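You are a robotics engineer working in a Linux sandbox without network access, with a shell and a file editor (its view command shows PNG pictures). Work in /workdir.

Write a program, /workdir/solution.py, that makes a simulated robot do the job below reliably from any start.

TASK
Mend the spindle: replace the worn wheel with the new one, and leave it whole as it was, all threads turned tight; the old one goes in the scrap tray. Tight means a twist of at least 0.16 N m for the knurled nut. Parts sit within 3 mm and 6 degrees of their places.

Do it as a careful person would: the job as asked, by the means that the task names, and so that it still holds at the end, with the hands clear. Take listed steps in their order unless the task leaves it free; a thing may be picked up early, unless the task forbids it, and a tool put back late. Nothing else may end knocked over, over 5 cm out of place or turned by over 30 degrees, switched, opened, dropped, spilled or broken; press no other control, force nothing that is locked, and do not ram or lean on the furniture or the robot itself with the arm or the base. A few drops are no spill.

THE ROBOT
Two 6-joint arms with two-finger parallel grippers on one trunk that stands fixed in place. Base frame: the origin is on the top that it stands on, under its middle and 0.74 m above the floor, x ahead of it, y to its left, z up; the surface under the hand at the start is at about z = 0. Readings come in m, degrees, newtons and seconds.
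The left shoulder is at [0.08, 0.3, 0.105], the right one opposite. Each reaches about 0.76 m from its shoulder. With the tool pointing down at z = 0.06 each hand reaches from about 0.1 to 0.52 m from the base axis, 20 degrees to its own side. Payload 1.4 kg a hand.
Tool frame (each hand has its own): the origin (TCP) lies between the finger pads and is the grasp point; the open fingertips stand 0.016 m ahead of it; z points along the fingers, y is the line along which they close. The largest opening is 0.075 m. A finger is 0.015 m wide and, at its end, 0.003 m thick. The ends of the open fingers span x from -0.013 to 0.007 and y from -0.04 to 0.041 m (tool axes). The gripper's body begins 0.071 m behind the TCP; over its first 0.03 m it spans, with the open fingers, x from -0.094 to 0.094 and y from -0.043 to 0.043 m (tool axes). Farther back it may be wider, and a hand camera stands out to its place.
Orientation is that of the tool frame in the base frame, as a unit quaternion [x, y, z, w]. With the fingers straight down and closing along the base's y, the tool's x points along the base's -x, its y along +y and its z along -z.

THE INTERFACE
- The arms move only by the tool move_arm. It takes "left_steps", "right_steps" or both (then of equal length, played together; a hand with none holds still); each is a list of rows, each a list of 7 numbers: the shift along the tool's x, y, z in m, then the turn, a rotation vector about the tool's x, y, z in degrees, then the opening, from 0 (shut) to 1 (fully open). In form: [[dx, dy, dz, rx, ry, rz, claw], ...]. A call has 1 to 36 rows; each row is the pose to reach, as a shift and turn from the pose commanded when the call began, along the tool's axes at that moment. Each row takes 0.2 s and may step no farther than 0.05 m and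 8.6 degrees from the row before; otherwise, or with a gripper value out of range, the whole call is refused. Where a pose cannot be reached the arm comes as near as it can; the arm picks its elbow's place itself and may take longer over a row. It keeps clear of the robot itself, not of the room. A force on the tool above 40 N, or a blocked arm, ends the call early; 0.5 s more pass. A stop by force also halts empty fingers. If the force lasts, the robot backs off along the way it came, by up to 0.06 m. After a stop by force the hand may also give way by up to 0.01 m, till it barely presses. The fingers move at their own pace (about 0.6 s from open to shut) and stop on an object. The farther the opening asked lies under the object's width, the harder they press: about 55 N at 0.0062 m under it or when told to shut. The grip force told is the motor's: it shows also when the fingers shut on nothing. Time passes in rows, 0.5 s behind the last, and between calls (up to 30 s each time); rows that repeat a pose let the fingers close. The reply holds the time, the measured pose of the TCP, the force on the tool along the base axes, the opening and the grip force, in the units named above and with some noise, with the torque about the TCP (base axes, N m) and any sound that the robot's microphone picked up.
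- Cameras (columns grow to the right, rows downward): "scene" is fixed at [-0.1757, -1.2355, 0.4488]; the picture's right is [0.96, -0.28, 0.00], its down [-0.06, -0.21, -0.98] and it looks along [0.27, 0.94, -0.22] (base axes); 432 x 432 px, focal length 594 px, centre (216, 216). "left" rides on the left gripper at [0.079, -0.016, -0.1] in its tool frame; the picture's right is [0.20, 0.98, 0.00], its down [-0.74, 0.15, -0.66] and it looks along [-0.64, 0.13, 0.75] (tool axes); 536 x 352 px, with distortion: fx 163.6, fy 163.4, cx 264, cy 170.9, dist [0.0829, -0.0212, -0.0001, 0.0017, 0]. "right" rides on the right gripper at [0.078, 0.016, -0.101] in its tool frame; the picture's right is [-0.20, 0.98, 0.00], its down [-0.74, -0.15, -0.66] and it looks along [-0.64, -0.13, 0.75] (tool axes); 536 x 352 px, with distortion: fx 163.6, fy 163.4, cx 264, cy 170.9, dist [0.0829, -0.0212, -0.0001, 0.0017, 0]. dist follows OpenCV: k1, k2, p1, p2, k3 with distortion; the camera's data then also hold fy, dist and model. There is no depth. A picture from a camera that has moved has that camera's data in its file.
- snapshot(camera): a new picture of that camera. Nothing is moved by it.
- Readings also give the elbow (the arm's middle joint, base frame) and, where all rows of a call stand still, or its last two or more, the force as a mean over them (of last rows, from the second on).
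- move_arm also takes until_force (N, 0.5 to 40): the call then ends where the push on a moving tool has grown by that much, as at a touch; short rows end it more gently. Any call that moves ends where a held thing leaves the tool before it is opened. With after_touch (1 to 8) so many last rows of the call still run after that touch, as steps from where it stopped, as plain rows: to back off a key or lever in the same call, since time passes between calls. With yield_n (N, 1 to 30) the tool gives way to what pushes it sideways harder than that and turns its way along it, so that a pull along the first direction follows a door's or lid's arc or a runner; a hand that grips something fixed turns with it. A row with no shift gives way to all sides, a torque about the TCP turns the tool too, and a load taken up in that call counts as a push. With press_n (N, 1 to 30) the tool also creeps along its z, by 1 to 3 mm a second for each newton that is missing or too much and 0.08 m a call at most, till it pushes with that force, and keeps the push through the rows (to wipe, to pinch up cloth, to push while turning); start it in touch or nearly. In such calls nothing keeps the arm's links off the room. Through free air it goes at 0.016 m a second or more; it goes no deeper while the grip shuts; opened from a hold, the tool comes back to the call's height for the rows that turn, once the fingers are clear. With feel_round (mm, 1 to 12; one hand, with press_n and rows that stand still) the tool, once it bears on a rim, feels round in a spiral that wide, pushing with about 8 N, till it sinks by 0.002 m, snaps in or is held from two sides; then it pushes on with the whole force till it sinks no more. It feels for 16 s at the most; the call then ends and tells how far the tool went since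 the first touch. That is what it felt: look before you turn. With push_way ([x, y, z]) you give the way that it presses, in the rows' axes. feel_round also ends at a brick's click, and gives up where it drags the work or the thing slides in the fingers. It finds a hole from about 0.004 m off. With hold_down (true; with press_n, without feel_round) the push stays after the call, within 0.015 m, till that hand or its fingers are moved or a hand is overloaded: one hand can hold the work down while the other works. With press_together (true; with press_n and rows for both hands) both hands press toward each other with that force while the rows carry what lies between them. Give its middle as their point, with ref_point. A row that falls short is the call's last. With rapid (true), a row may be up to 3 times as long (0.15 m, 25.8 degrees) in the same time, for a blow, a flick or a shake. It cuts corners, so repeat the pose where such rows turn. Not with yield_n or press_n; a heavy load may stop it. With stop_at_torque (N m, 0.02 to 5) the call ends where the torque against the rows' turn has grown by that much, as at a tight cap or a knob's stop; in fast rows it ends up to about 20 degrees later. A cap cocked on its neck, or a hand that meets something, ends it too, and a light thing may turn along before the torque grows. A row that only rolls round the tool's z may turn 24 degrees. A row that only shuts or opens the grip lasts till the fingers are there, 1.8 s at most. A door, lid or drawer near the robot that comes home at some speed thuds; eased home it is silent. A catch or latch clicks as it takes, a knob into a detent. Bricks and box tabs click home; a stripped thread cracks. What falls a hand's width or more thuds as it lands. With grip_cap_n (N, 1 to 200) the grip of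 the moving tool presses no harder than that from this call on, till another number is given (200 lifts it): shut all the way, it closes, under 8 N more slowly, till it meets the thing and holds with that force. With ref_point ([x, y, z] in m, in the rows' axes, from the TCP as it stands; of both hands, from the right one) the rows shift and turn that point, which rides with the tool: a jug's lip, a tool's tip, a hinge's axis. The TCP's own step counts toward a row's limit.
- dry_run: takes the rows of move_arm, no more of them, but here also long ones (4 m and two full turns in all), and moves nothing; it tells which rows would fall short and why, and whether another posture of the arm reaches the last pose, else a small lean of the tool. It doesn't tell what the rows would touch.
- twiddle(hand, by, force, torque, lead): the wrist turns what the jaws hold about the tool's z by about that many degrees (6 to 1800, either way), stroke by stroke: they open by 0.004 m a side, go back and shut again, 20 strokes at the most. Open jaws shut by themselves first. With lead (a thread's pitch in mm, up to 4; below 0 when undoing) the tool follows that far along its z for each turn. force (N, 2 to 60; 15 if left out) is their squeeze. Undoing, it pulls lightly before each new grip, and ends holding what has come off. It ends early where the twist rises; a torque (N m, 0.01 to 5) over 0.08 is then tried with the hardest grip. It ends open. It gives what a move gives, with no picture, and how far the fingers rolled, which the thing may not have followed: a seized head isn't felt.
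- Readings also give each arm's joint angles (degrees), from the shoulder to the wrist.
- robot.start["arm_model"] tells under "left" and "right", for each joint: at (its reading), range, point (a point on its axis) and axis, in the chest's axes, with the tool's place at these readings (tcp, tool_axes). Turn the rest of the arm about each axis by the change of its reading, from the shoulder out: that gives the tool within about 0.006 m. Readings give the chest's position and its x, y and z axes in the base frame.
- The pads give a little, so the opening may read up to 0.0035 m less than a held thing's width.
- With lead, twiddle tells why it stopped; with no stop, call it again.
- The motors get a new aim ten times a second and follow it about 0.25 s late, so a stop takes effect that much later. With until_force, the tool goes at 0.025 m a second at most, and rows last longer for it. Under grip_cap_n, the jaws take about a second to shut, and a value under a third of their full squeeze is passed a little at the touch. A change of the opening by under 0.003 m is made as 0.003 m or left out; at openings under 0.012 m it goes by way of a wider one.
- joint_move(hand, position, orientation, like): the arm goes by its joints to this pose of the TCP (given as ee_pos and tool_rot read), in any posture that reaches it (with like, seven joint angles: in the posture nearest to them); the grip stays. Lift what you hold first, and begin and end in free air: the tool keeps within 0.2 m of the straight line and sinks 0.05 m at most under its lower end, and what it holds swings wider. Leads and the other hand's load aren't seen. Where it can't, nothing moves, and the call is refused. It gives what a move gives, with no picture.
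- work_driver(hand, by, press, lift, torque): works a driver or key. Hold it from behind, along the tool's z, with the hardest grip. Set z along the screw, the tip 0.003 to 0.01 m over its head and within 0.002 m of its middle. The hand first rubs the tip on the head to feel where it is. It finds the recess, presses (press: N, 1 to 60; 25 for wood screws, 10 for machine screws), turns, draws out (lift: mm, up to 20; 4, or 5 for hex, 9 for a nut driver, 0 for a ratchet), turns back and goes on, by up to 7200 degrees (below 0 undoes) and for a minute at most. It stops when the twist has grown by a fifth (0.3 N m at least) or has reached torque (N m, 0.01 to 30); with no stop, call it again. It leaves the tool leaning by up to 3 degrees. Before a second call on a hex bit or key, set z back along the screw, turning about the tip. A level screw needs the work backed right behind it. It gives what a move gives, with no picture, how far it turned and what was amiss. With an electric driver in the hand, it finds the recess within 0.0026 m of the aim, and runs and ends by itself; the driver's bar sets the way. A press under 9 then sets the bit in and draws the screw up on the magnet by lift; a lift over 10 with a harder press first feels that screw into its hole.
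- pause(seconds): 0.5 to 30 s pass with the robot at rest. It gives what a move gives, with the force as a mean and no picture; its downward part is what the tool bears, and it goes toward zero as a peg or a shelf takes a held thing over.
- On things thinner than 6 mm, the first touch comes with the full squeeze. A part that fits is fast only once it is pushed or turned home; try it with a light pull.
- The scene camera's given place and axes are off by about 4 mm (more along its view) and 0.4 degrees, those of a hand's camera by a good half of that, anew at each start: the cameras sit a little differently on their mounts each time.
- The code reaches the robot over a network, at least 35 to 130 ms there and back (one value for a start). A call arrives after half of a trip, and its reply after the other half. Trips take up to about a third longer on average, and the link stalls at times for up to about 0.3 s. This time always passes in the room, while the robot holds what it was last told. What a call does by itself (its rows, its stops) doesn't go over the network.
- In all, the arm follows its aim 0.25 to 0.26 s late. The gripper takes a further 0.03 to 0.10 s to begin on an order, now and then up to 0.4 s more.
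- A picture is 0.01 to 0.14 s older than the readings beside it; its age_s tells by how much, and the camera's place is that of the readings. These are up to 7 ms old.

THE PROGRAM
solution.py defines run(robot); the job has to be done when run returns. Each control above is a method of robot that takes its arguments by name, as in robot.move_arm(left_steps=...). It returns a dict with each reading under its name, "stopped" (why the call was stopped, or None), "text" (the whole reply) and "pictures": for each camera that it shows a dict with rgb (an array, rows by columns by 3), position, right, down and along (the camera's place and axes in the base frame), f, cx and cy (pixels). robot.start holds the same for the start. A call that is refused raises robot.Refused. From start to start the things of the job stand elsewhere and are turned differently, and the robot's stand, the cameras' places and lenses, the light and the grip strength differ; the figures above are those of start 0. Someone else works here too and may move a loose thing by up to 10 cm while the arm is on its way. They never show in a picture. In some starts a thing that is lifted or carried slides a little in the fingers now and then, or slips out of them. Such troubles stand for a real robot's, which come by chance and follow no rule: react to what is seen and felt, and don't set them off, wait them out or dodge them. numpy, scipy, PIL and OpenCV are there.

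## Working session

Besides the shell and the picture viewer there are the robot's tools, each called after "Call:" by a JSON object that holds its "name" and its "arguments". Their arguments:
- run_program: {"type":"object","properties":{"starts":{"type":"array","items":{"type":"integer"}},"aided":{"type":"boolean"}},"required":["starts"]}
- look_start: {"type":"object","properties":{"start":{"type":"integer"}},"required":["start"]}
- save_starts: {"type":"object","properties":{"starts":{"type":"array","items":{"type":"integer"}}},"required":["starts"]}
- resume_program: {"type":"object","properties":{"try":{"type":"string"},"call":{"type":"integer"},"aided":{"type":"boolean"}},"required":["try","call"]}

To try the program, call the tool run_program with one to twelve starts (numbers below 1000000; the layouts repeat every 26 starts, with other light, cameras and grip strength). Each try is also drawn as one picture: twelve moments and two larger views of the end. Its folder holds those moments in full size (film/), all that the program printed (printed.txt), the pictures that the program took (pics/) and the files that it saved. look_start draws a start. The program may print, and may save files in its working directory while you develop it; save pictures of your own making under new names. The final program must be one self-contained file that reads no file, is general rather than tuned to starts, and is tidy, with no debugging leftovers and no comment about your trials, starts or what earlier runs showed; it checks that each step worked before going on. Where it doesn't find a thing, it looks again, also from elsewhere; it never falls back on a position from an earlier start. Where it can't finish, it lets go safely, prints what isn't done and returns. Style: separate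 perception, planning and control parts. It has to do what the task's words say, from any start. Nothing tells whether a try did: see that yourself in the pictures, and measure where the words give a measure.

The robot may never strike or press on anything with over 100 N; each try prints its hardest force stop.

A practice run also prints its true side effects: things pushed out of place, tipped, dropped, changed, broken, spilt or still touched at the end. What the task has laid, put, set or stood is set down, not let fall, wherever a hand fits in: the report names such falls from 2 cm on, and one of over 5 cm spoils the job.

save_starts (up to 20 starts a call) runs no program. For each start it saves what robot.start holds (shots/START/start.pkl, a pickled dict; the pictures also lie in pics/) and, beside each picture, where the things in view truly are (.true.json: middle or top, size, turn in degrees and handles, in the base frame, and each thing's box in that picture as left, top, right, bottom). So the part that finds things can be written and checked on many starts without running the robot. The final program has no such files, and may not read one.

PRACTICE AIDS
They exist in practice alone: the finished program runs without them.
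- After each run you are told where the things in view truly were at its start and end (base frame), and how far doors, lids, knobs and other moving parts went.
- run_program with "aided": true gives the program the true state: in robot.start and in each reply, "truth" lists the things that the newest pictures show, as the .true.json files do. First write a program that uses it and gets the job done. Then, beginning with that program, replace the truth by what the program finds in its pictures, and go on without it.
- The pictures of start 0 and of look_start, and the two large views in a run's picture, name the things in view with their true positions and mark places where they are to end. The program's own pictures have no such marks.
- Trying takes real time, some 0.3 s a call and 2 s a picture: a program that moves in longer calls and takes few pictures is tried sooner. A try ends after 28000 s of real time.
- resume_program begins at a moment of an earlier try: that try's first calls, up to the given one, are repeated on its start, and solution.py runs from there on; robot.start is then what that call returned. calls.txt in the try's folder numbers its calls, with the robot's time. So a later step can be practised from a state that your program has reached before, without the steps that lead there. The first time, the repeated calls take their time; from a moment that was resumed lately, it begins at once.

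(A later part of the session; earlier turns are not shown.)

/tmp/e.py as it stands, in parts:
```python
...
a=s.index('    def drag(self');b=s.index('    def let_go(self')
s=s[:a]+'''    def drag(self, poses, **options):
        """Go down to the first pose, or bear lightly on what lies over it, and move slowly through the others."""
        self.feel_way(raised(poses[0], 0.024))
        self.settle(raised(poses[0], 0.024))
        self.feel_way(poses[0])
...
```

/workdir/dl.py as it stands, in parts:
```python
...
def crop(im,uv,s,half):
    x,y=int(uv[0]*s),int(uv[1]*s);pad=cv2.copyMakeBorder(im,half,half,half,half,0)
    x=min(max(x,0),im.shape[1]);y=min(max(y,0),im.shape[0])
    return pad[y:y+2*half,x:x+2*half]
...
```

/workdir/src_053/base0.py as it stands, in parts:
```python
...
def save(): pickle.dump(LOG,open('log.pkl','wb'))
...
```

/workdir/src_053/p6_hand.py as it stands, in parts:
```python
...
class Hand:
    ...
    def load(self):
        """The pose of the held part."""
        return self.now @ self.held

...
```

Call:
{"name": "run_program", "arguments": {"starts": [183,184,185,186,187,188,189,190,191,192,193,194]}}

```text
start 183: the program ran to its end; ended at 728 s after 417 calls; force stops 0; side effects: none; picture: runs/053_start183/film.png
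truly, at the start (base frame, m): new wheel middle [0.294, -0.287, 0.016], turned -103.0 degrees; wheel flange middle [0.2, -0.07, 0.113], turned -90.0 degrees; wheel guard middle [0.2, -0.07, 0.117], turned -90.0 degrees; worn wheel middle [0.2, -0.07, 0.09], turned -90.0 degrees; scrap top [0.197, 0.185, 0.004], turned -101.0 degrees; scrap tray middle [0.197, 0.185, 0.015], turned -101.0 degrees; leaflet middle [0.419, -0.002, 0.133], turned -90.0 degrees; die spring middle [0.245, -0.665, 0.015], turned -90.0 degrees; tumbler lid middle [0.22, 0.665, 0.011], turned -90.0 degrees; guide pillar middle [0.099, -0.595, 0.053], turned -90.0 degrees; die bush middle [0.18, -0.65, 0.011], turned -90.0 degrees; bowl nut middle [0.035, 0.52, 0.014], turned -90.0 degrees
truly, at the end (base frame, m): wheel flange middle [0.2, -0.07, 0.113], turned -91.0 degrees; wheel guard middle [0.2, -0.07, 0.117], turned -90.0 degrees; worn wheel middle [0.193, 0.164, 0.02], turned -80.0 degrees; guide pillar middle [0.099, -0.595, 0.053], turned -90.0 degrees; bowl nut middle [0.035, 0.52, 0.014], turned -90.0 degrees; guide pillar middle [0.051, -0.595, 0.053], turned -90.0 degrees; punch middle [0.099, -0.64, 0.034], turned -90.0 degrees; thick washer middle [0.035, 0.585, 0.017], turned -90.0 degrees; die bush middle [0.18, -0.65, 0.011], turned -90.0 degrees; tumbler lid middle [0.22, 0.665, 0.011], turned -90.0 degrees; die spring middle [0.245, -0.665, 0.015], turned -90.0 degrees; punch middle [0.051, -0.64, 0.034], turned -90.0 degrees; coil spring middle [0.035, 0.63, 0.027], turned -90.0 degrees; spring board middle [0.035, 0.625, 0.01], turned -90.0 degrees; scrap tray middle [0.197, 0.185, 0.015], turned -101.0 degrees; white tool block middle [0.075, -0.67, 0.013], turned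 -90.0 degrees
The new wheel is on, the nut is tight, the guard is back and the worn wheel lies in the scrap tray.

start 184: the program ran to its end; ended at 713 s after 413 calls; force stops 0; side effects: none; picture: runs/053_start184/film.png
truly, at the start (base frame, m): new wheel middle [0.166, -0.238, 0.016], turned 6.0 degrees; wheel flange middle [0.2, -0.07, 0.113], turned -90.0 degrees; wheel guard middle [0.2, -0.07, 0.117], turned -90.0 degrees; knurled nut middle [0.2, -0.07, 0.127], turned -90.0 degrees; worn wheel middle [0.2, -0.07, 0.09], turned -90.0 degrees; scrap tray middle [0.185, 0.134, 0.015], turned -78.0 degrees; leaflet middle [0.474, -0.009, 0.133], turned -91.0 degrees; guide pillar middle [0.099, -0.595, 0.053], turned -90.0 degrees; die bush middle [0.18, -0.65, 0.011], turned -90.0 degrees
truly, at the end (base frame, m): new wheel middle [0.2, -0.07, 0.09], turned 76.0 degrees; wheel flange middle [0.2, -0.07, 0.113], turned -91.0 degrees; wheel guard middle [0.2, -0.07, 0.117], turned -90.0 degrees; knurled nut middle [0.2, -0.07, 0.127], turned -48.0 degrees; worn wheel middle [0.185, 0.138, 0.02], turned -80.0 degrees; scrap top [0.185, 0.134, 0.004], turned -78.0 degrees; guide pillar middle [0.099, -0.595, 0.053], turned -90.0 degrees; guide pillar middle [0.051, -0.595, 0.053], turned -90.0 degrees; punch middle [0.099, -0.64, 0.034], turned -90.0 degrees; die bush middle [0.18, -0.65, 0.011], turned -90.0 degrees; punch middle [0.051, -0.64, 0.034], turned -90.0 degrees; die spring middle [0.245, -0.665, 0.015], turned -90.0 degrees; white tool block middle [0.075, -0.67, 0.013], turned -90.0 degrees; scrap tray middle [0.185, 0.134, 0.015], turned -78.0 degrees
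The new wheel is on, the nut is tight, the guard is back and the worn wheel lies in the scrap tray.

start 185: the program ran to its end; ended at 723 s after 429 calls; force stops 0; side effects: none; picture: runs/053_start185/film.png
truly, at the start (base frame, m): new wheel middle [0.234, -0.323, 0.016], turned 156.0 degrees; wheel guard middle [0.2, -0.17, 0.117], turned -90.0 degrees; worn wheel middle [0.2, -0.17, 0.09], turned -90.0 degrees; scrap top [0.122, 0.056, 0.004], turned -92.0 degrees; leaflet middle [0.487, -0.186, 0.133], turned -101.0 degrees; lid knob middle [0.15, 0.42, 0.01], turned -90.0 degrees; tumbler lid middle [0.22, 0.565, 0.011], turned -90.0 degrees; scrap tray middle [0.122, 0.056, 0.015], turned -92.0 degrees; bowl nut middle [0.035, 0.42, 0.014], turned -90.0 degrees; spring board middle [0.035, 0.525, 0.01], turned -90.0 degrees
truly, at the end (base frame, m): new wheel middle [0.2, -0.17, 0.09], turned 175.0 degrees; wheel guard middle [0.2, -0.17, 0.117], turned -90.0 degrees; worn wheel middle [0.124, 0.06, 0.02], turned -61.0 degrees; scrap top [0.122, 0.056, 0.004], turned -92.0 degrees; lid knob middle [0.15, 0.42, 0.01], turned -90.0 degrees; tumbler lid middle [0.22, 0.565, 0.011], turned -90.0 degrees; bowl nut middle [0.035, 0.42, 0.014], turned -90.0 degrees; spring board middle [0.035, 0.525, 0.01], turned -90.0 degrees; guide pillar middle [0.099, -0.695, 0.053], turned -90.0 degrees; guide pillar middle [0.051, -0.695, 0.053], turned -90.0 degrees; die bush middle [0.18, -0.75, 0.011], turned -90.0 degrees; punch middle [0.051, -0.74, 0.034], turned -90.0 degrees; die spring middle [0.245, -0.765, 0.015], turned -90.0 degrees; white tool block middle [0.075, -0.77, 0.013], turned -90.0 degrees; leaflet middle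 [0.487, -0.186, 0.133], turned -101.0 degrees; scrap tray middle [0.122, 0.056, 0.015], turned -92.0 degrees
The new wheel is on, the nut is tight, the guard is back and the worn wheel lies in the scrap tray.

start 186: the program ran to its end; ended at 730 s after 422 calls; force stops 0; side effects: none; picture: runs/053_start186/film.png
truly, at the start (base frame, m): new wheel middle [0.258, -0.197, 0.016], turned 102.0 degrees; wheel guard middle [0.2, -0.07, 0.117], turned -90.0 degrees; worn wheel middle [0.2, -0.07, 0.09], turned -90.0 degrees; scrap top [0.123, 0.105, 0.004], turned -83.0 degrees; leaflet middle [0.494, -0.047, 0.133], turned -99.0 degrees; scrap tray middle [0.123, 0.105, 0.015], turned -83.0 degrees; guide pillar middle [0.099, -0.595, 0.053], turned -90.0 degrees; die spring middle [0.245, -0.665, 0.015], turned -90.0 degrees; guide pillar middle [0.051, -0.595, 0.053], turned -90.0 degrees
truly, at the end (base frame, m): new wheel middle [0.2, -0.07, 0.09], turned 72.0 degrees; wheel flange middle [0.2, -0.07, 0.113], turned -91.0 degrees; wheel guard middle [0.2, -0.07, 0.117], turned -90.0 degrees; worn wheel middle [0.123, 0.099, 0.02], turned -63.0 degrees; guide pillar middle [0.099, -0.595, 0.053], turned -90.0 degrees; guide pillar middle [0.051, -0.595, 0.053], turned -90.0 degrees; die bush middle [0.18, -0.65, 0.011], turned -90.0 degrees; punch middle [0.051, -0.64, 0.034], turned -90.0 degrees; die spring middle [0.245, -0.665, 0.015], turned -90.0 degrees; white tool block middle [0.075, -0.67, 0.013], turned -90.0 degrees; scrap tray middle [0.123, 0.105, 0.015], turned -83.0 degrees
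The new wheel is on, the nut is tight, the guard is back and the worn wheel lies in the scrap tray.

start 187: the program ran to its end; ended at 775 s after 419 calls; force stops 0; side effects: none; picture: runs/053_start187/film.png
truly, at the start (base frame, m): new wheel middle [0.192, -0.216, 0.016], turned 87.0 degrees; wheel flange middle [0.2, -0.07, 0.113], turned -90.0 degrees; wheel guard middle [0.2, -0.07, 0.117], turned -90.0 degrees; worn wheel middle [0.2, -0.07, 0.09], turned -90.0 degrees; scrap top [0.193, 0.19, 0.004], turned -79.0 degrees; leaflet middle [0.415, -0.074, 0.133], turned -89.0 degrees; scrap tray middle [0.193, 0.19, 0.015], turned -79.0 degrees; guide pillar middle [0.099, -0.595, 0.053], turned -90.0 degrees; die spring middle [0.245, -0.665, 0.015], turned -90.0 degrees; die bush middle [0.18, -0.65, 0.011], turned -90.0 degrees; guide pillar middle [0.051, -0.595, 0.053], turned -90.0 degrees; punch middle [0.099, -0.64, 0.034], turned -90.0 degrees
truly, at the end (base frame, m): new wheel middle [0.2, -0.07, 0.09], turned 147.0 degrees; wheel flange middle [0.2, -0.07, 0.113], turned -90.0 degrees; wheel guard middle [0.2, -0.07, 0.117], turned -90.0 degrees; worn wheel middle [0.193, 0.194, 0.02], turned -70.0 degrees; scrap top [0.193, 0.19, 0.004], turned -79.0 degrees; guide pillar middle [0.099, -0.595, 0.053], turned -90.0 degrees; guide pillar middle [0.051, -0.595, 0.053], turned -90.0 degrees; punch middle [0.099, -0.64, 0.034], turned -90.0 degrees; die bush middle [0.18, -0.65, 0.011], turned -90.0 degrees; die spring middle [0.245, -0.665, 0.015], turned -90.0 degrees; punch middle [0.051, -0.64, 0.034], turned -90.0 degrees; scrap tray middle [0.193, 0.19, 0.015], turned -79.0 degrees; white tool block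 middle [0.075, -0.67, 0.013], turned -90.0 degrees; leaflet middle [0.415, -0.074, 0.133], turned -89.0 degrees
The new wheel is on, the nut is tight, the guard is back and the worn wheel lies in the scrap tray.

start 188: the program ran to its end; ended at 747 s after 433 calls; force stops 0; side effects: none; picture: runs/053_start188/film.png
truly, at the start (base frame, m): new wheel middle [0.026, -0.131, 0.016], turned -56.0 degrees; wheel flange middle [0.2, 0.03, 0.113], turned -90.0 degrees; wheel guard middle [0.2, 0.03, 0.117], turned -90.0 degrees; knurled nut middle [0.2, 0.03, 0.127], turned -90.0 degrees; worn wheel middle [0.2, 0.03, 0.09], turned -90.0 degrees; scrap tray middle [0.241, 0.243, 0.015], turned -49.0 degrees; leaflet middle [0.487, -0.104, 0.133], turned -98.0 degrees; guide pillar middle [0.099, -0.495, 0.053], turned -90.0 degrees; die spring middle [0.245, -0.565, 0.015], turned -90.0 degrees; die bush middle [0.18, -0.55, 0.011], turned -90.0 degrees; guide pillar middle [0.051, -0.495, 0.053], turned -90.0 degrees; white tool block middle [0.075, -0.57, 0.013], turned -90.0 degrees
truly, at the end (base frame, m): new wheel middle [0.2, 0.03, 0.09], turned -66.0 degrees; wheel flange middle [0.2, 0.03, 0.113], turned -90.0 degrees; wheel guard middle [0.2, 0.03, 0.117], turned -90.0 degrees; knurled nut middle [0.2, 0.03, 0.127], turned -47.0 degrees; worn wheel middle [0.24, 0.245, 0.02], turned -33.0 degrees; scrap top [0.241, 0.243, 0.004], turned -49.0 degrees; guide pillar middle [0.099, -0.495, 0.053], turned -90.0 degrees; punch middle [0.099, -0.54, 0.034], turned -90.0 degrees; guide pillar middle [0.051, -0.495, 0.053], turned -90.0 degrees; die bush middle [0.18, -0.55, 0.011], turned -90.0 degrees; die spring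 middle [0.245, -0.565, 0.015], turned -90.0 degrees; punch middle [0.051, -0.54, 0.034], turned -90.0 degrees; white tool block middle [0.075, -0.57, 0.013], turned -90.0 degrees; scrap tray middle [0.241, 0.243, 0.015], turned -49.0 degrees; leaflet middle [0.487, -0.104, 0.133], turned -98.0 degrees
The new wheel is on, the nut is tight, the guard is back and the worn wheel lies in the scrap tray.

start 189: the program ran to its end; ended at 715 s after 412 calls; force stops 0; side effects: none; picture: runs/053_start189/film.png
truly, at the start (base frame, m): new wheel middle [0.168, -0.435, 0.016], turned -25.0 degrees; wheel guard middle [0.2, -0.17, 0.117], turned -90.0 degrees; knurled nut middle [0.2, -0.17, 0.127], turned -90.0 degrees; worn wheel middle [0.2, -0.17, 0.09], turned -90.0 degrees; leaflet middle [0.459, -0.083, 0.133], turned -93.0 degrees; lid knob middle [0.15, 0.42, 0.01], turned -90.0 degrees; scrap tray middle [0.215, 0.075, 0.015], turned -51.0 degrees; tumbler lid middle [0.22, 0.565, 0.011], turned -90.0 degrees; spring board middle [0.035, 0.525, 0.01], turned -90.0 degrees
truly, at the end (base frame, m): new wheel middle [0.2, -0.17, 0.09], turned 94.0 degrees; wheel guard middle [0.2, -0.17, 0.117], turned -90.0 degrees; knurled nut middle [0.2, -0.17, 0.127], turned -37.0 degrees; worn wheel middle [0.215, 0.078, 0.02], turned -90.0 degrees; scrap top [0.215, 0.075, 0.004], turned -51.0 degrees; lid knob middle [0.15, 0.42, 0.01], turned -90.0 degrees; tumbler lid middle [0.22, 0.565, 0.011], turned -90.0 degrees; spring board middle [0.035, 0.525, 0.01], turned -90.0 degrees; guide pillar middle [0.099, -0.695, 0.053], turned -90.0 degrees; guide pillar middle [0.051, -0.695, 0.053], turned -90.0 degrees; die bush middle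 [0.18, -0.75, 0.011], turned -90.0 degrees; punch middle [0.051, -0.74, 0.034], turned -90.0 degrees; die spring middle [0.245, -0.765, 0.015], turned -90.0 degrees; white tool block middle [0.075, -0.77, 0.013], turned -90.0 degrees; scrap tray middle [0.215, 0.075, 0.015], turned -51.0 degrees
The new wheel is on, the nut is tight, the guard is back and the worn wheel lies in the scrap tray.

start 190: the program ran to its end; ended at 751 s after 419 calls; force stops 0; side effects: none; picture: runs/053_start190/film.png
truly, at the start (base frame, m): new wheel middle [0.246, -0.272, 0.016], turned 173.0 degrees; wheel flange middle [0.2, -0.07, 0.113], turned -90.0 degrees; wheel guard middle [0.2, -0.07, 0.117], turned -90.0 degrees; worn wheel middle [0.2, -0.07, 0.09], turned -90.0 degrees; scrap tray middle [0.186, 0.22, 0.015], turned -100.0 degrees; leaflet middle [0.462, -0.077, 0.133], turned -91.0 degrees; guide pillar middle [0.099, -0.595, 0.053], turned -90.0 degrees; die spring middle [0.245, -0.665, 0.015], turned -90.0 degrees; die bush middle [0.18, -0.65, 0.011], turned -90.0 degrees; guide pillar middle [0.051, -0.595, 0.053], turned -90.0 degrees; punch middle [0.099, -0.64, 0.034], turned -90.0 degrees
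truly, at the end (base frame, m): new wheel middle [0.2, -0.07, 0.09], turned -107.0 degrees; wheel flange middle [0.2, -0.07, 0.113], turned -90.0 degrees; wheel guard middle [0.2, -0.07, 0.117], turned -90.0 degrees; worn wheel middle [0.189, 0.222, 0.02], turned -21.0 degrees; scrap top [0.186, 0.22, 0.004], turned -100.0 degrees; guide pillar middle [0.099, -0.595, 0.053], turned -90.0 degrees; guide pillar middle [0.051, -0.595, 0.053], turned -90.0 degrees; punch middle [0.099, -0.64, 0.034], turned -90.0 degrees; die bush middle [0.18, -0.65, 0.011], turned -90.0 degrees; scrap tray middle [0.186, 0.22, 0.015], turned -100.0 degrees; die spring middle [0.245, -0.665, 0.015], turned -90.0 degrees; tumbler lid middle [0.22, 0.665, 0.011], turned -90.0 degrees; punch middle [0.051, -0.64, 0.034], turned -90.0 degrees; white tool block middle [0.075, -0.67, 0.013], turned -90.0 degrees
The new wheel is on, the nut is tight, the guard is back and the worn wheel lies in the scrap tray.

start 191: the program ran to its end; ended at 736 s after 408 calls; force stops 0; side effects: none; picture: runs/053_start191/film.png
truly, at the start (base frame, m): new wheel middle [0.118, -0.457, 0.016], turned -47.0 degrees; wheel flange middle [0.2, -0.17, 0.113], turned -90.0 degrees; wheel guard middle [0.2, -0.17, 0.117], turned -90.0 degrees; worn wheel middle [0.2, -0.17, 0.09], turned -90.0 degrees; scrap top [0.283, 0.134, 0.004], turned -96.0 degrees; leaflet middle [0.449, -0.185, 0.133], turned -93.0 degrees; scrap tray middle [0.283, 0.134, 0.015], turned -96.0 degrees; lid knob middle [0.15, 0.42, 0.01], turned -90.0 degrees; tumbler lid middle [0.22, 0.565, 0.011], turned -90.0 degrees; bowl nut middle [0.035, 0.42, 0.014], turned -90.0 degrees; spring board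 middle [0.035, 0.525, 0.01], turned -90.0 degrees
truly, at the end (base frame, m): new wheel middle [0.2, -0.17, 0.09], turned 93.0 degrees; wheel flange middle [0.2, -0.17, 0.113], turned -93.0 degrees; wheel guard middle [0.2, -0.17, 0.117], turned -90.0 degrees; worn wheel middle [0.283, 0.137, 0.02], turned -69.0 degrees; scrap top [0.283, 0.134, 0.004], turned -96.0 degrees; lid knob middle [0.15, 0.42, 0.01], turned -90.0 degrees; tumbler lid middle [0.22, 0.565, 0.011], turned -90.0 degrees; bowl nut middle [0.035, 0.42, 0.014], turned -90.0 degrees; spring board middle [0.035, 0.525, 0.01], turned -90.0 degrees; guide pillar middle [0.099, -0.695, 0.053], turned -90.0 degrees; guide pillar middle [0.051, -0.695, 0.053], turned -90.0 degrees; die bush middle [0.18, -0.75, 0.011], turned -90.0 degrees; leaflet middle [0.449, -0.185, 0.133], turned -93.0 degrees; scrap tray middle [0.283, 0.134, 0.015], turned -96.0 degrees; punch middle [0.051, -0.74, 0.034], turned -90.0 degrees; die spring middle [0.245, -0.765, 0.015], turned -90.0 degrees
The new wheel is on, the nut is tight, the guard is back and the worn wheel lies in the scrap tray.

start 192: the program ran to its end; ended at 717 s after 414 calls; force stops 0; side effects: none; picture: runs/053_start192/film.png
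truly, at the start (base frame, m): new wheel middle [0.27, -0.081, 0.016], turned -167.0 degrees; wheel guard middle [0.2, 0.08, 0.117], turned -90.0 degrees; worn wheel middle [0.2, 0.08, 0.09], turned -90.0 degrees; scrap top [0.24, 0.309, 0.004], turned -72.0 degrees; scrap tray middle [0.24, 0.309, 0.015], turned -72.0 degrees; leaflet middle [0.459, 0.146, 0.133], turned -94.0 degrees; die spring middle [0.245, -0.515, 0.015], turned -90.0 degrees; die bush middle [0.18, -0.5, 0.011], turned -90.0 degrees; guide pillar middle [0.099, -0.445, 0.053], turned -90.0 degrees; punch middle [0.099, -0.49, 0.034], turned -90.0 degrees; guide pillar middle [0.051, -0.445, 0.053], turned -90.0 degrees; punch middle [0.051, -0.49, 0.034], turned -90.0 degrees; white tool block middle [0.075, -0.52, 0.013], turned -90.0 degrees; lid knob middle [0.15, 0.67, 0.01], turned -90.0 degrees
truly, at the end (base frame, m): new wheel middle [0.2, 0.08, 0.09], turned 173.0 degrees; wheel flange middle [0.2, 0.08, 0.113], turned -90.0 degrees; wheel guard middle [0.2, 0.08, 0.117], turned -90.0 degrees; worn wheel middle [0.24, 0.31, 0.02], turned -1.0 degrees; scrap top [0.24, 0.309, 0.004], turned -72.0 degrees; guide pillar middle [0.099, -0.445, 0.053], turned -90.0 degrees; punch middle [0.099, -0.49, 0.034], turned -90.0 degrees; die bush middle [0.18, -0.5, 0.011], turned -90.0 degrees; guide pillar middle [0.051, -0.445, 0.053], turned -90.0 degrees; die spring middle [0.245, -0.515, 0.015], turned -90.0 degrees; punch middle [0.051, -0.49, 0.034], turned -90.0 degrees; white tool block middle [0.075, -0.52, 0.013], turned -90.0 degrees; scrap tray middle [0.24, 0.309, 0.015], turned -72.0 degrees; bowl nut middle [0.035, 0.67, 0.014], turned -90.0 degrees; thick washer middle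 [0.035, 0.735, 0.017], turned -90.0 degrees; leaflet middle [0.459, 0.146, 0.133], turned -94.0 degrees
The new wheel is on, the nut is tight, the guard is back and the worn wheel lies in the scrap tray.

start 193: the program ran to its end; ended at 724 s after 413 calls; force stops 0; side effects: none; picture: runs/053_start193/film.png
truly, at the start (base frame, m): new wheel middle [0.304, -0.131, 0.016], turned -67.0 degrees; wheel flange middle [0.2, -0.07, 0.113], turned -90.0 degrees; wheel guard middle [0.2, -0.07, 0.117], turned -90.0 degrees; knurled nut middle [0.2, -0.07, 0.127], turned -90.0 degrees; worn wheel middle [0.2, -0.07, 0.09], turned -90.0 degrees; leaflet middle [0.459, -0.188, 0.133], turned -89.0 degrees; scrap tray middle [0.235, 0.181, 0.015], turned -56.0 degrees; guide pillar middle [0.099, -0.595, 0.053], turned -90.0 degrees; die spring middle [0.245, -0.665, 0.015], turned -90.0 degrees; die bush middle [0.18, -0.65, 0.011], turned -90.0 degrees; guide pillar middle [0.051, -0.595, 0.053], turned -90.0 degrees; punch middle [0.099, -0.64, 0.034], turned -90.0 degrees
truly, at the end (base frame, m): new wheel middle [0.2, -0.07, 0.09], turned 34.0 degrees; wheel flange middle [0.2, -0.07, 0.113], turned -89.0 degrees; wheel guard middle [0.2, -0.07, 0.117], turned -90.0 degrees; knurled nut middle [0.2, -0.07, 0.127], turned -50.0 degrees; worn wheel middle [0.233, 0.182, 0.02], turned -80.0 degrees; guide pillar middle [0.099, -0.595, 0.053], turned -90.0 degrees; guide pillar middle [0.051, -0.595, 0.053], turned -90.0 degrees; punch middle [0.099, -0.64, 0.034], turned -90.0 degrees; die bush middle [0.18, -0.65, 0.011], turned -90.0 degrees; punch middle [0.051, -0.64, 0.034], turned -90.0 degrees; die spring middle [0.245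, -0.665, 0.015], turned -90.0 degrees; white tool block middle [0.075, -0.67, 0.013], turned -90.0 degrees; scrap tray middle [0.235, 0.181, 0.015], turned -56.0 degrees; leaflet middle [0.459, -0.188, 0.133], turned -89.0 degrees
The new wheel is on, the nut is tight, the guard is back and the worn wheel lies in the scrap tray.

start 194: the program ran to its end; ended at 740 s after 417 calls; force stops 0; side effects: none; picture: runs/053_start194/film.png
truly, at the start (base frame, m): new wheel middle [0.173, -0.482, 0.016], turned 146.0 degrees; wheel flange middle [0.2, -0.17, 0.113], turned -90.0 degrees; wheel guard middle [0.2, -0.17, 0.117], turned -90.0 degrees; worn wheel middle [0.2, -0.17, 0.09], turned -90.0 degrees; scrap top [0.149, 0.059, 0.004], turned -86.0 degrees; leaflet middle [0.427, -0.105, 0.133], turned -88.0 degrees; lid knob middle [0.15, 0.42, 0.01], turned -90.0 degrees; tumbler lid middle [0.22, 0.565, 0.011], turned -90.0 degrees; scrap tray middle [0.149, 0.059, 0.015], turned -86.0 degrees; bowl nut middle [0.035, 0.42, 0.014], turned -90.0 degrees; thick washer middle [0.035, 0.485, 0.017], turned -90.0 degrees; coil spring middle [0.035, 0.53, 0.027], turned -90.0 degrees; spring board middle [0.035, 0.525, 0.01], turned -90.0 degrees
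truly, at the end (base frame, m): new wheel middle [0.2, -0.17, 0.09], turned -74.0 degrees; wheel flange middle [0.2, -0.17, 0.113], turned -91.0 degrees; wheel guard middle [0.2, -0.17, 0.117], turned -90.0 degrees; worn wheel middle [0.147, 0.062, 0.02], turned -80.0 degrees; scrap top [0.149, 0.059, 0.004], turned -86.0 degrees; lid knob middle [0.15, 0.42, 0.01], turned -90.0 degrees; tumbler lid middle [0.22, 0.565, 0.011], turned -90.0 degrees; bowl nut middle [0.035, 0.42, 0.014], turned -90.0 degrees; thick washer middle [0.035, 0.485, 0.017], turned -90.0 degrees; coil spring middle [0.035, 0.53, 0.027], turned -90.0 degrees; spring board middle [0.035, 0.525, 0.01], turned -90.0 degrees; guide pillar middle [0.099, -0.695, 0.053], turned -90.0 degrees; guide pillar middle [0.051, -0.695, 0.053], turned -90.0 degrees; die bush middle [0.18, -0.75, 0.011], turned -90.0 degrees; punch middle [0.051, -0.74, 0.034], turned -90.0 degrees; die spring middle [0.245, -0.765, 0.015], turned -90.0 degrees
The new wheel is on, the nut is tight, the guard is back and the worn wheel lies in the scrap tray.
```

```bash
cd /workdir && cmp solution.py final_053.py; for s in $(seq 183 194); do echo "$s: $(cat runs/053_start$s/printed.txt | tr '\n' '|' | cut -c1-200)"; done; ls runs/053_start183 runs/053_start183/film; ls runs/053_start183/pics | tail -8; tail -30 runs/053_start183/calls.txt | cut -c1-220
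```

```text
183: The new wheel is on, the nut is tight, the guard is back and the worn wheel lies in the scrap tray.|
184: The new wheel is on, the nut is tight, the guard is back and the worn wheel lies in the scrap tray.|
185: The new wheel is on, the nut is tight, the guard is back and the worn wheel lies in the scrap tray.|
186: The new wheel is on, the nut is tight, the guard is back and the worn wheel lies in the scrap tray.|
187: The new wheel is on, the nut is tight, the guard is back and the worn wheel lies in the scrap tray.|
188: The new wheel is on, the nut is tight, the guard is back and the worn wheel lies in the scrap tray.|
189: The new wheel is on, the nut is tight, the guard is back and the worn wheel lies in the scrap tray.|
190: The new wheel is on, the nut is tight, the guard is back and the worn wheel lies in the scrap tray.|
191: The new wheel is on, the nut is tight, the guard is back and the worn wheel lies in the scrap tray.|
192: The new wheel is on, the nut is tight, the guard is back and the worn wheel lies in the scrap tray.|
193: The new wheel is on, the nut is tight, the guard is back and the worn wheel lies in the scrap tray.|
194: The new wheel is on, the nut is tight, the guard is back and the worn wheel lies in the scrap tray.|
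runs/053_start183:
calls.txt
film
film.png
pics
printed.txt
solution.py

runs/053_start183/film:
00_0s.png
01_26s.png
02_73s.png
03_100s.png
04_130s.png
05_170s.png
06_238s.png
07_299s.png
08_373s.png
09_461s.png
10_635s.png
11_728s.png
452_right.json
452_right.png
454_right.json
454_right.png
459_right.json
459_right.png
463_right.json
463_right.png
388 685.6 s snapshot
389 687.8 s move_arm
390 693.4 s move_arm
391 693.5 s snapshot
392 695.0 s move_arm
393 697.1 s move_arm
394 697.1 s snapshot
395 698.2 s move_arm
396 699.2 s move_arm
397 700.7 s move_arm
398 702.4 s move_arm
399 702.5 s snapshot
400 709.1 s move_arm
401 709.1 s snapshot
402 711.9 s move_arm
403 711.9 s snapshot
404 713.5 s move_arm
405 713.6 s snapshot
406 715.0 s move_arm
407 715.0 s snapshot
408 716.6 s move_arm
409 717.5 s move_arm
410 718.7 s move_arm
411 719.9 s move_arm
412 719.9 s snapshot
413 721.1 s move_arm
414 722.0 s move_arm
415 723.4 s move_arm
416 723.5 s snapshot
417 728.2 s move_arm
```

View /workdir/runs/053_start183/film.png

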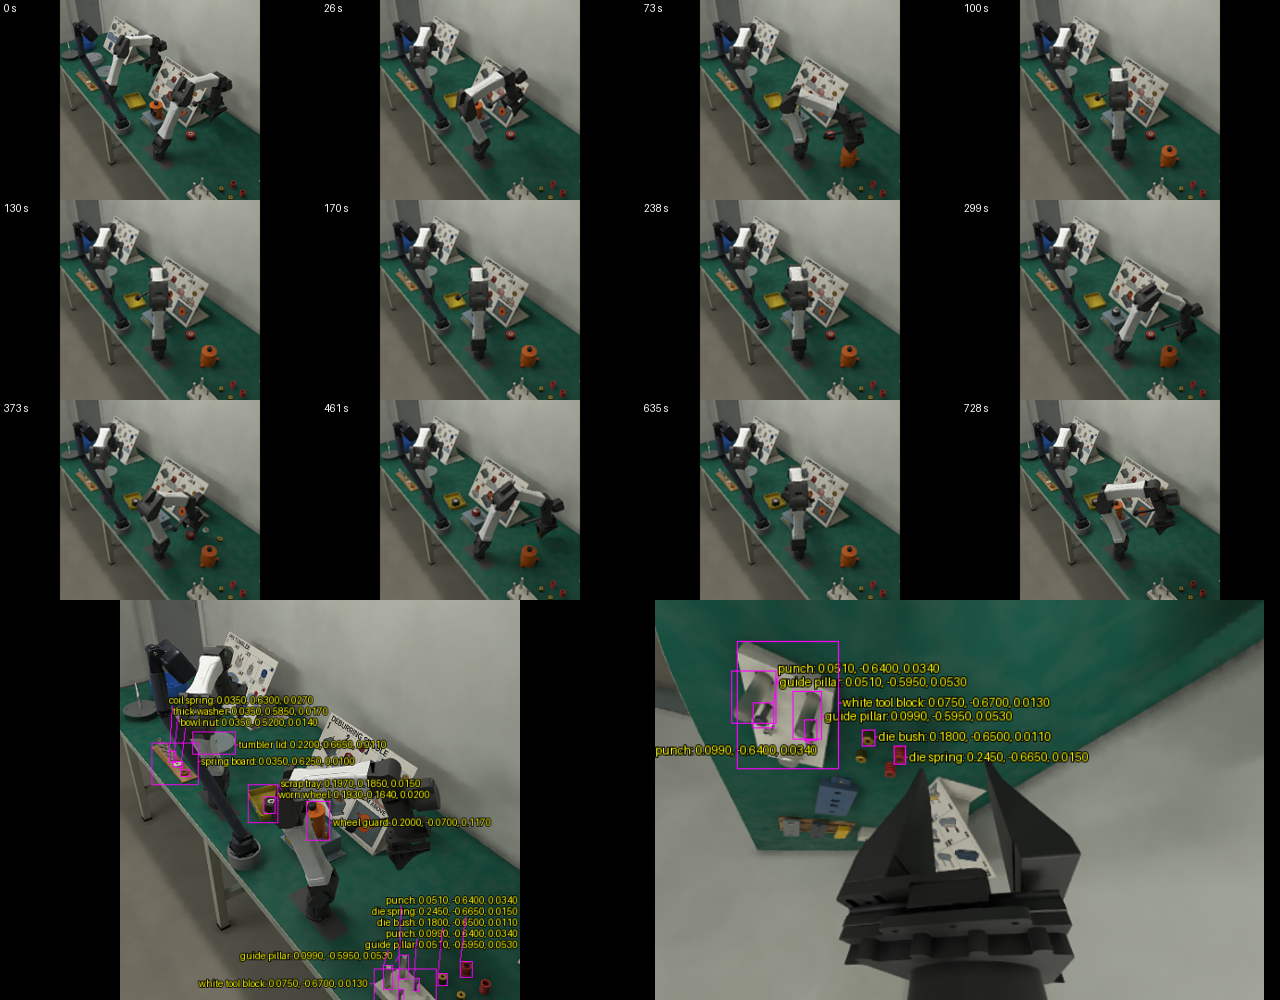

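```bash
cd /workdir && cat > sheet.py <<'EOF'
import sys, glob, json, numpy as np
from PIL import Image, ImageDraw
run = sys.argv[1]; starts = [int(s) for s in sys.argv[2:]]
tiles = []
for s in starts:
    d = f"runs/{run}_start{s}/pics"
    js = sorted(glob.glob(d + "/*.json"))
    rows = []
    for j in js:
        c = json.load(open(j))
        rows.append((j, np.array(c["position"])))
    # the last picture is over the spindle; walk back to the pictures at the parked guard, then to the one before them
    last = rows[-1][1]
    k = len(rows) - 1
    while np.linalg.norm((rows[k][1] - last)[:2]) < 0.07: k -= 1
    while np.linalg.norm((rows[k][1] - last)[:2]) >= 0.1 or rows[k][1][2] < 0.18: k -= 1
    im = Image.open(rows[k][0].replace(".json", ".png")).convert("RGB").crop((168, 30, 368, 230)).resize((320, 320), Image.LANCZOS)
    ImageDraw.Draw(im).text((4, 4), f"{s} {rows[k][0].split('/')[-1]}", fill=(255, 255, 0))
    tiles.append(im)
W = 4
sheet = Image.new("RGB", (320 * W, 320 * ((len(tiles) + W - 1) // W)))
for i, t in enumerate(tiles): sheet.paste(t, (320 * (i % W), 320 * (i // W)))
sheet.save("v/sheet.png")
EOF
python3 sheet.py 053 $(seq 183 194)
```

```text
(no output)
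```

View /workdir/v/sheet.png

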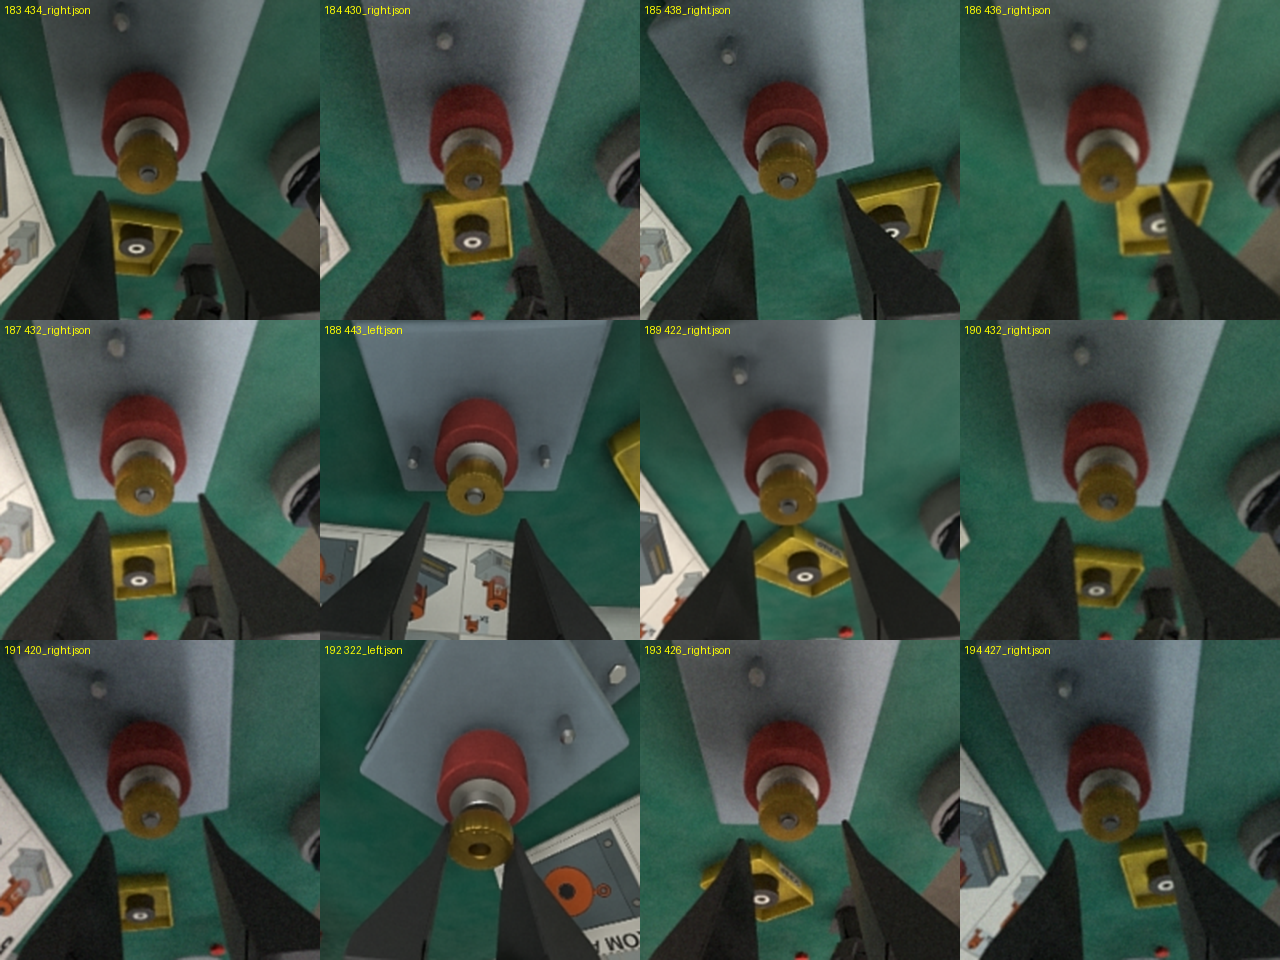

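```bash
cd /workdir && ls runs/053_start192/pics/*.png | tail -18 && python3 - <<'EOF'
import glob
from PIL import Image, ImageDraw
fs = sorted(glob.glob("runs/053_start192/pics/*.png"))[-15:-9]
sheet = Image.new("RGB", (960, 640))
for i, f in enumerate(fs):
    im = Image.open(f).convert("RGB").crop((168, 30, 368, 230)).resize((320, 320), Image.LANCZOS)
    ImageDraw.Draw(im).text((4, 4), f.split("/")[-1], fill=(255, 255, 0))
    sheet.paste(im, (320 * (i % 3), 320 * (i // 3)))
sheet.save("v/a.png")
EOF
cat x_flip.py
```

```text
runs/053_start192/pics/342_left.png
runs/053_start192/pics/356_left.png
runs/053_start192/pics/370_left.png
runs/053_start192/pics/384_left.png
runs/053_start192/pics/398_left.png
runs/053_start192/pics/413_left.png
runs/053_start192/pics/424_left.png
runs/053_start192/pics/427_left.png
runs/053_start192/pics/432_left.png
runs/053_start192/pics/437_left.png
runs/053_start192/pics/439_left.png
runs/053_start192/pics/441_left.png
runs/053_start192/pics/443_left.png
runs/053_start192/pics/445_left.png
runs/053_start192/pics/447_left.png
runs/053_start192/pics/449_left.png
runs/053_start192/pics/455_left.png
runs/053_start192/pics/459_left.png
def _one(s):
    def safe(f, *a):
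        try: f(*a)
        except Trouble as t: note("TR", t); s.back_off()
    def spoil(F, how):
        P = F._replace(roll=1)
        s.bench.enter(P, s.bench.place_of(F))
        h, tool = _bg(s.hands, s.bench, P, "rim", TURNING_TILTS, -9); pl = s.bench.place_of(F)
        s.bench.enter(F, pl)
        s.bring_in(h, raised(tool, .04), P.gap); m = (s.lookout.look_at(h, F) - pl)[:3, 3]; h.settle(raised(pose(m) @ tool, .035)); h.feel_way(pose(m) @ tool); h.settle(pose(m) @ tool); h.grip(P, 4 if how else 30)
        h.held = h.holding(P, tool, pl).held; h.part = P; s.bench.forget(F); h.move(raised(h.now, .04))
        if how: return s.turn_over()
        spot = s.carry_to_free_spot("rim"); h.move(raised(h.now, -.04))
        s.leave(F, standing(apply(h.now, PAD)), HOVER)
    _bg = best_grasp
    for F, t, how in ((FLANGE, 38, 1), (NUT, 38, 0), (NEW_WHEEL, 38, 0), (NUT, 38, 2), (NUT, -32, 2), (FLANGE, -32, 1)):
        globals()["best_grasp"] = lambda hands, bench, part, goal, tilts, least: _bg(hands, bench, part, goal, (t,) if tilts is TURNING_TILTS else tilts, least)
        note("TEST spoil", F.name, how)
        if how == 2: s.bench.enter(turned_over(F), s.bench.place_of(F))
        else: safe(spoil, F, how)
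        note("TEST right it", t, tru(F.name))
        s.bring(F, "table")
_Job.mend = _one
```

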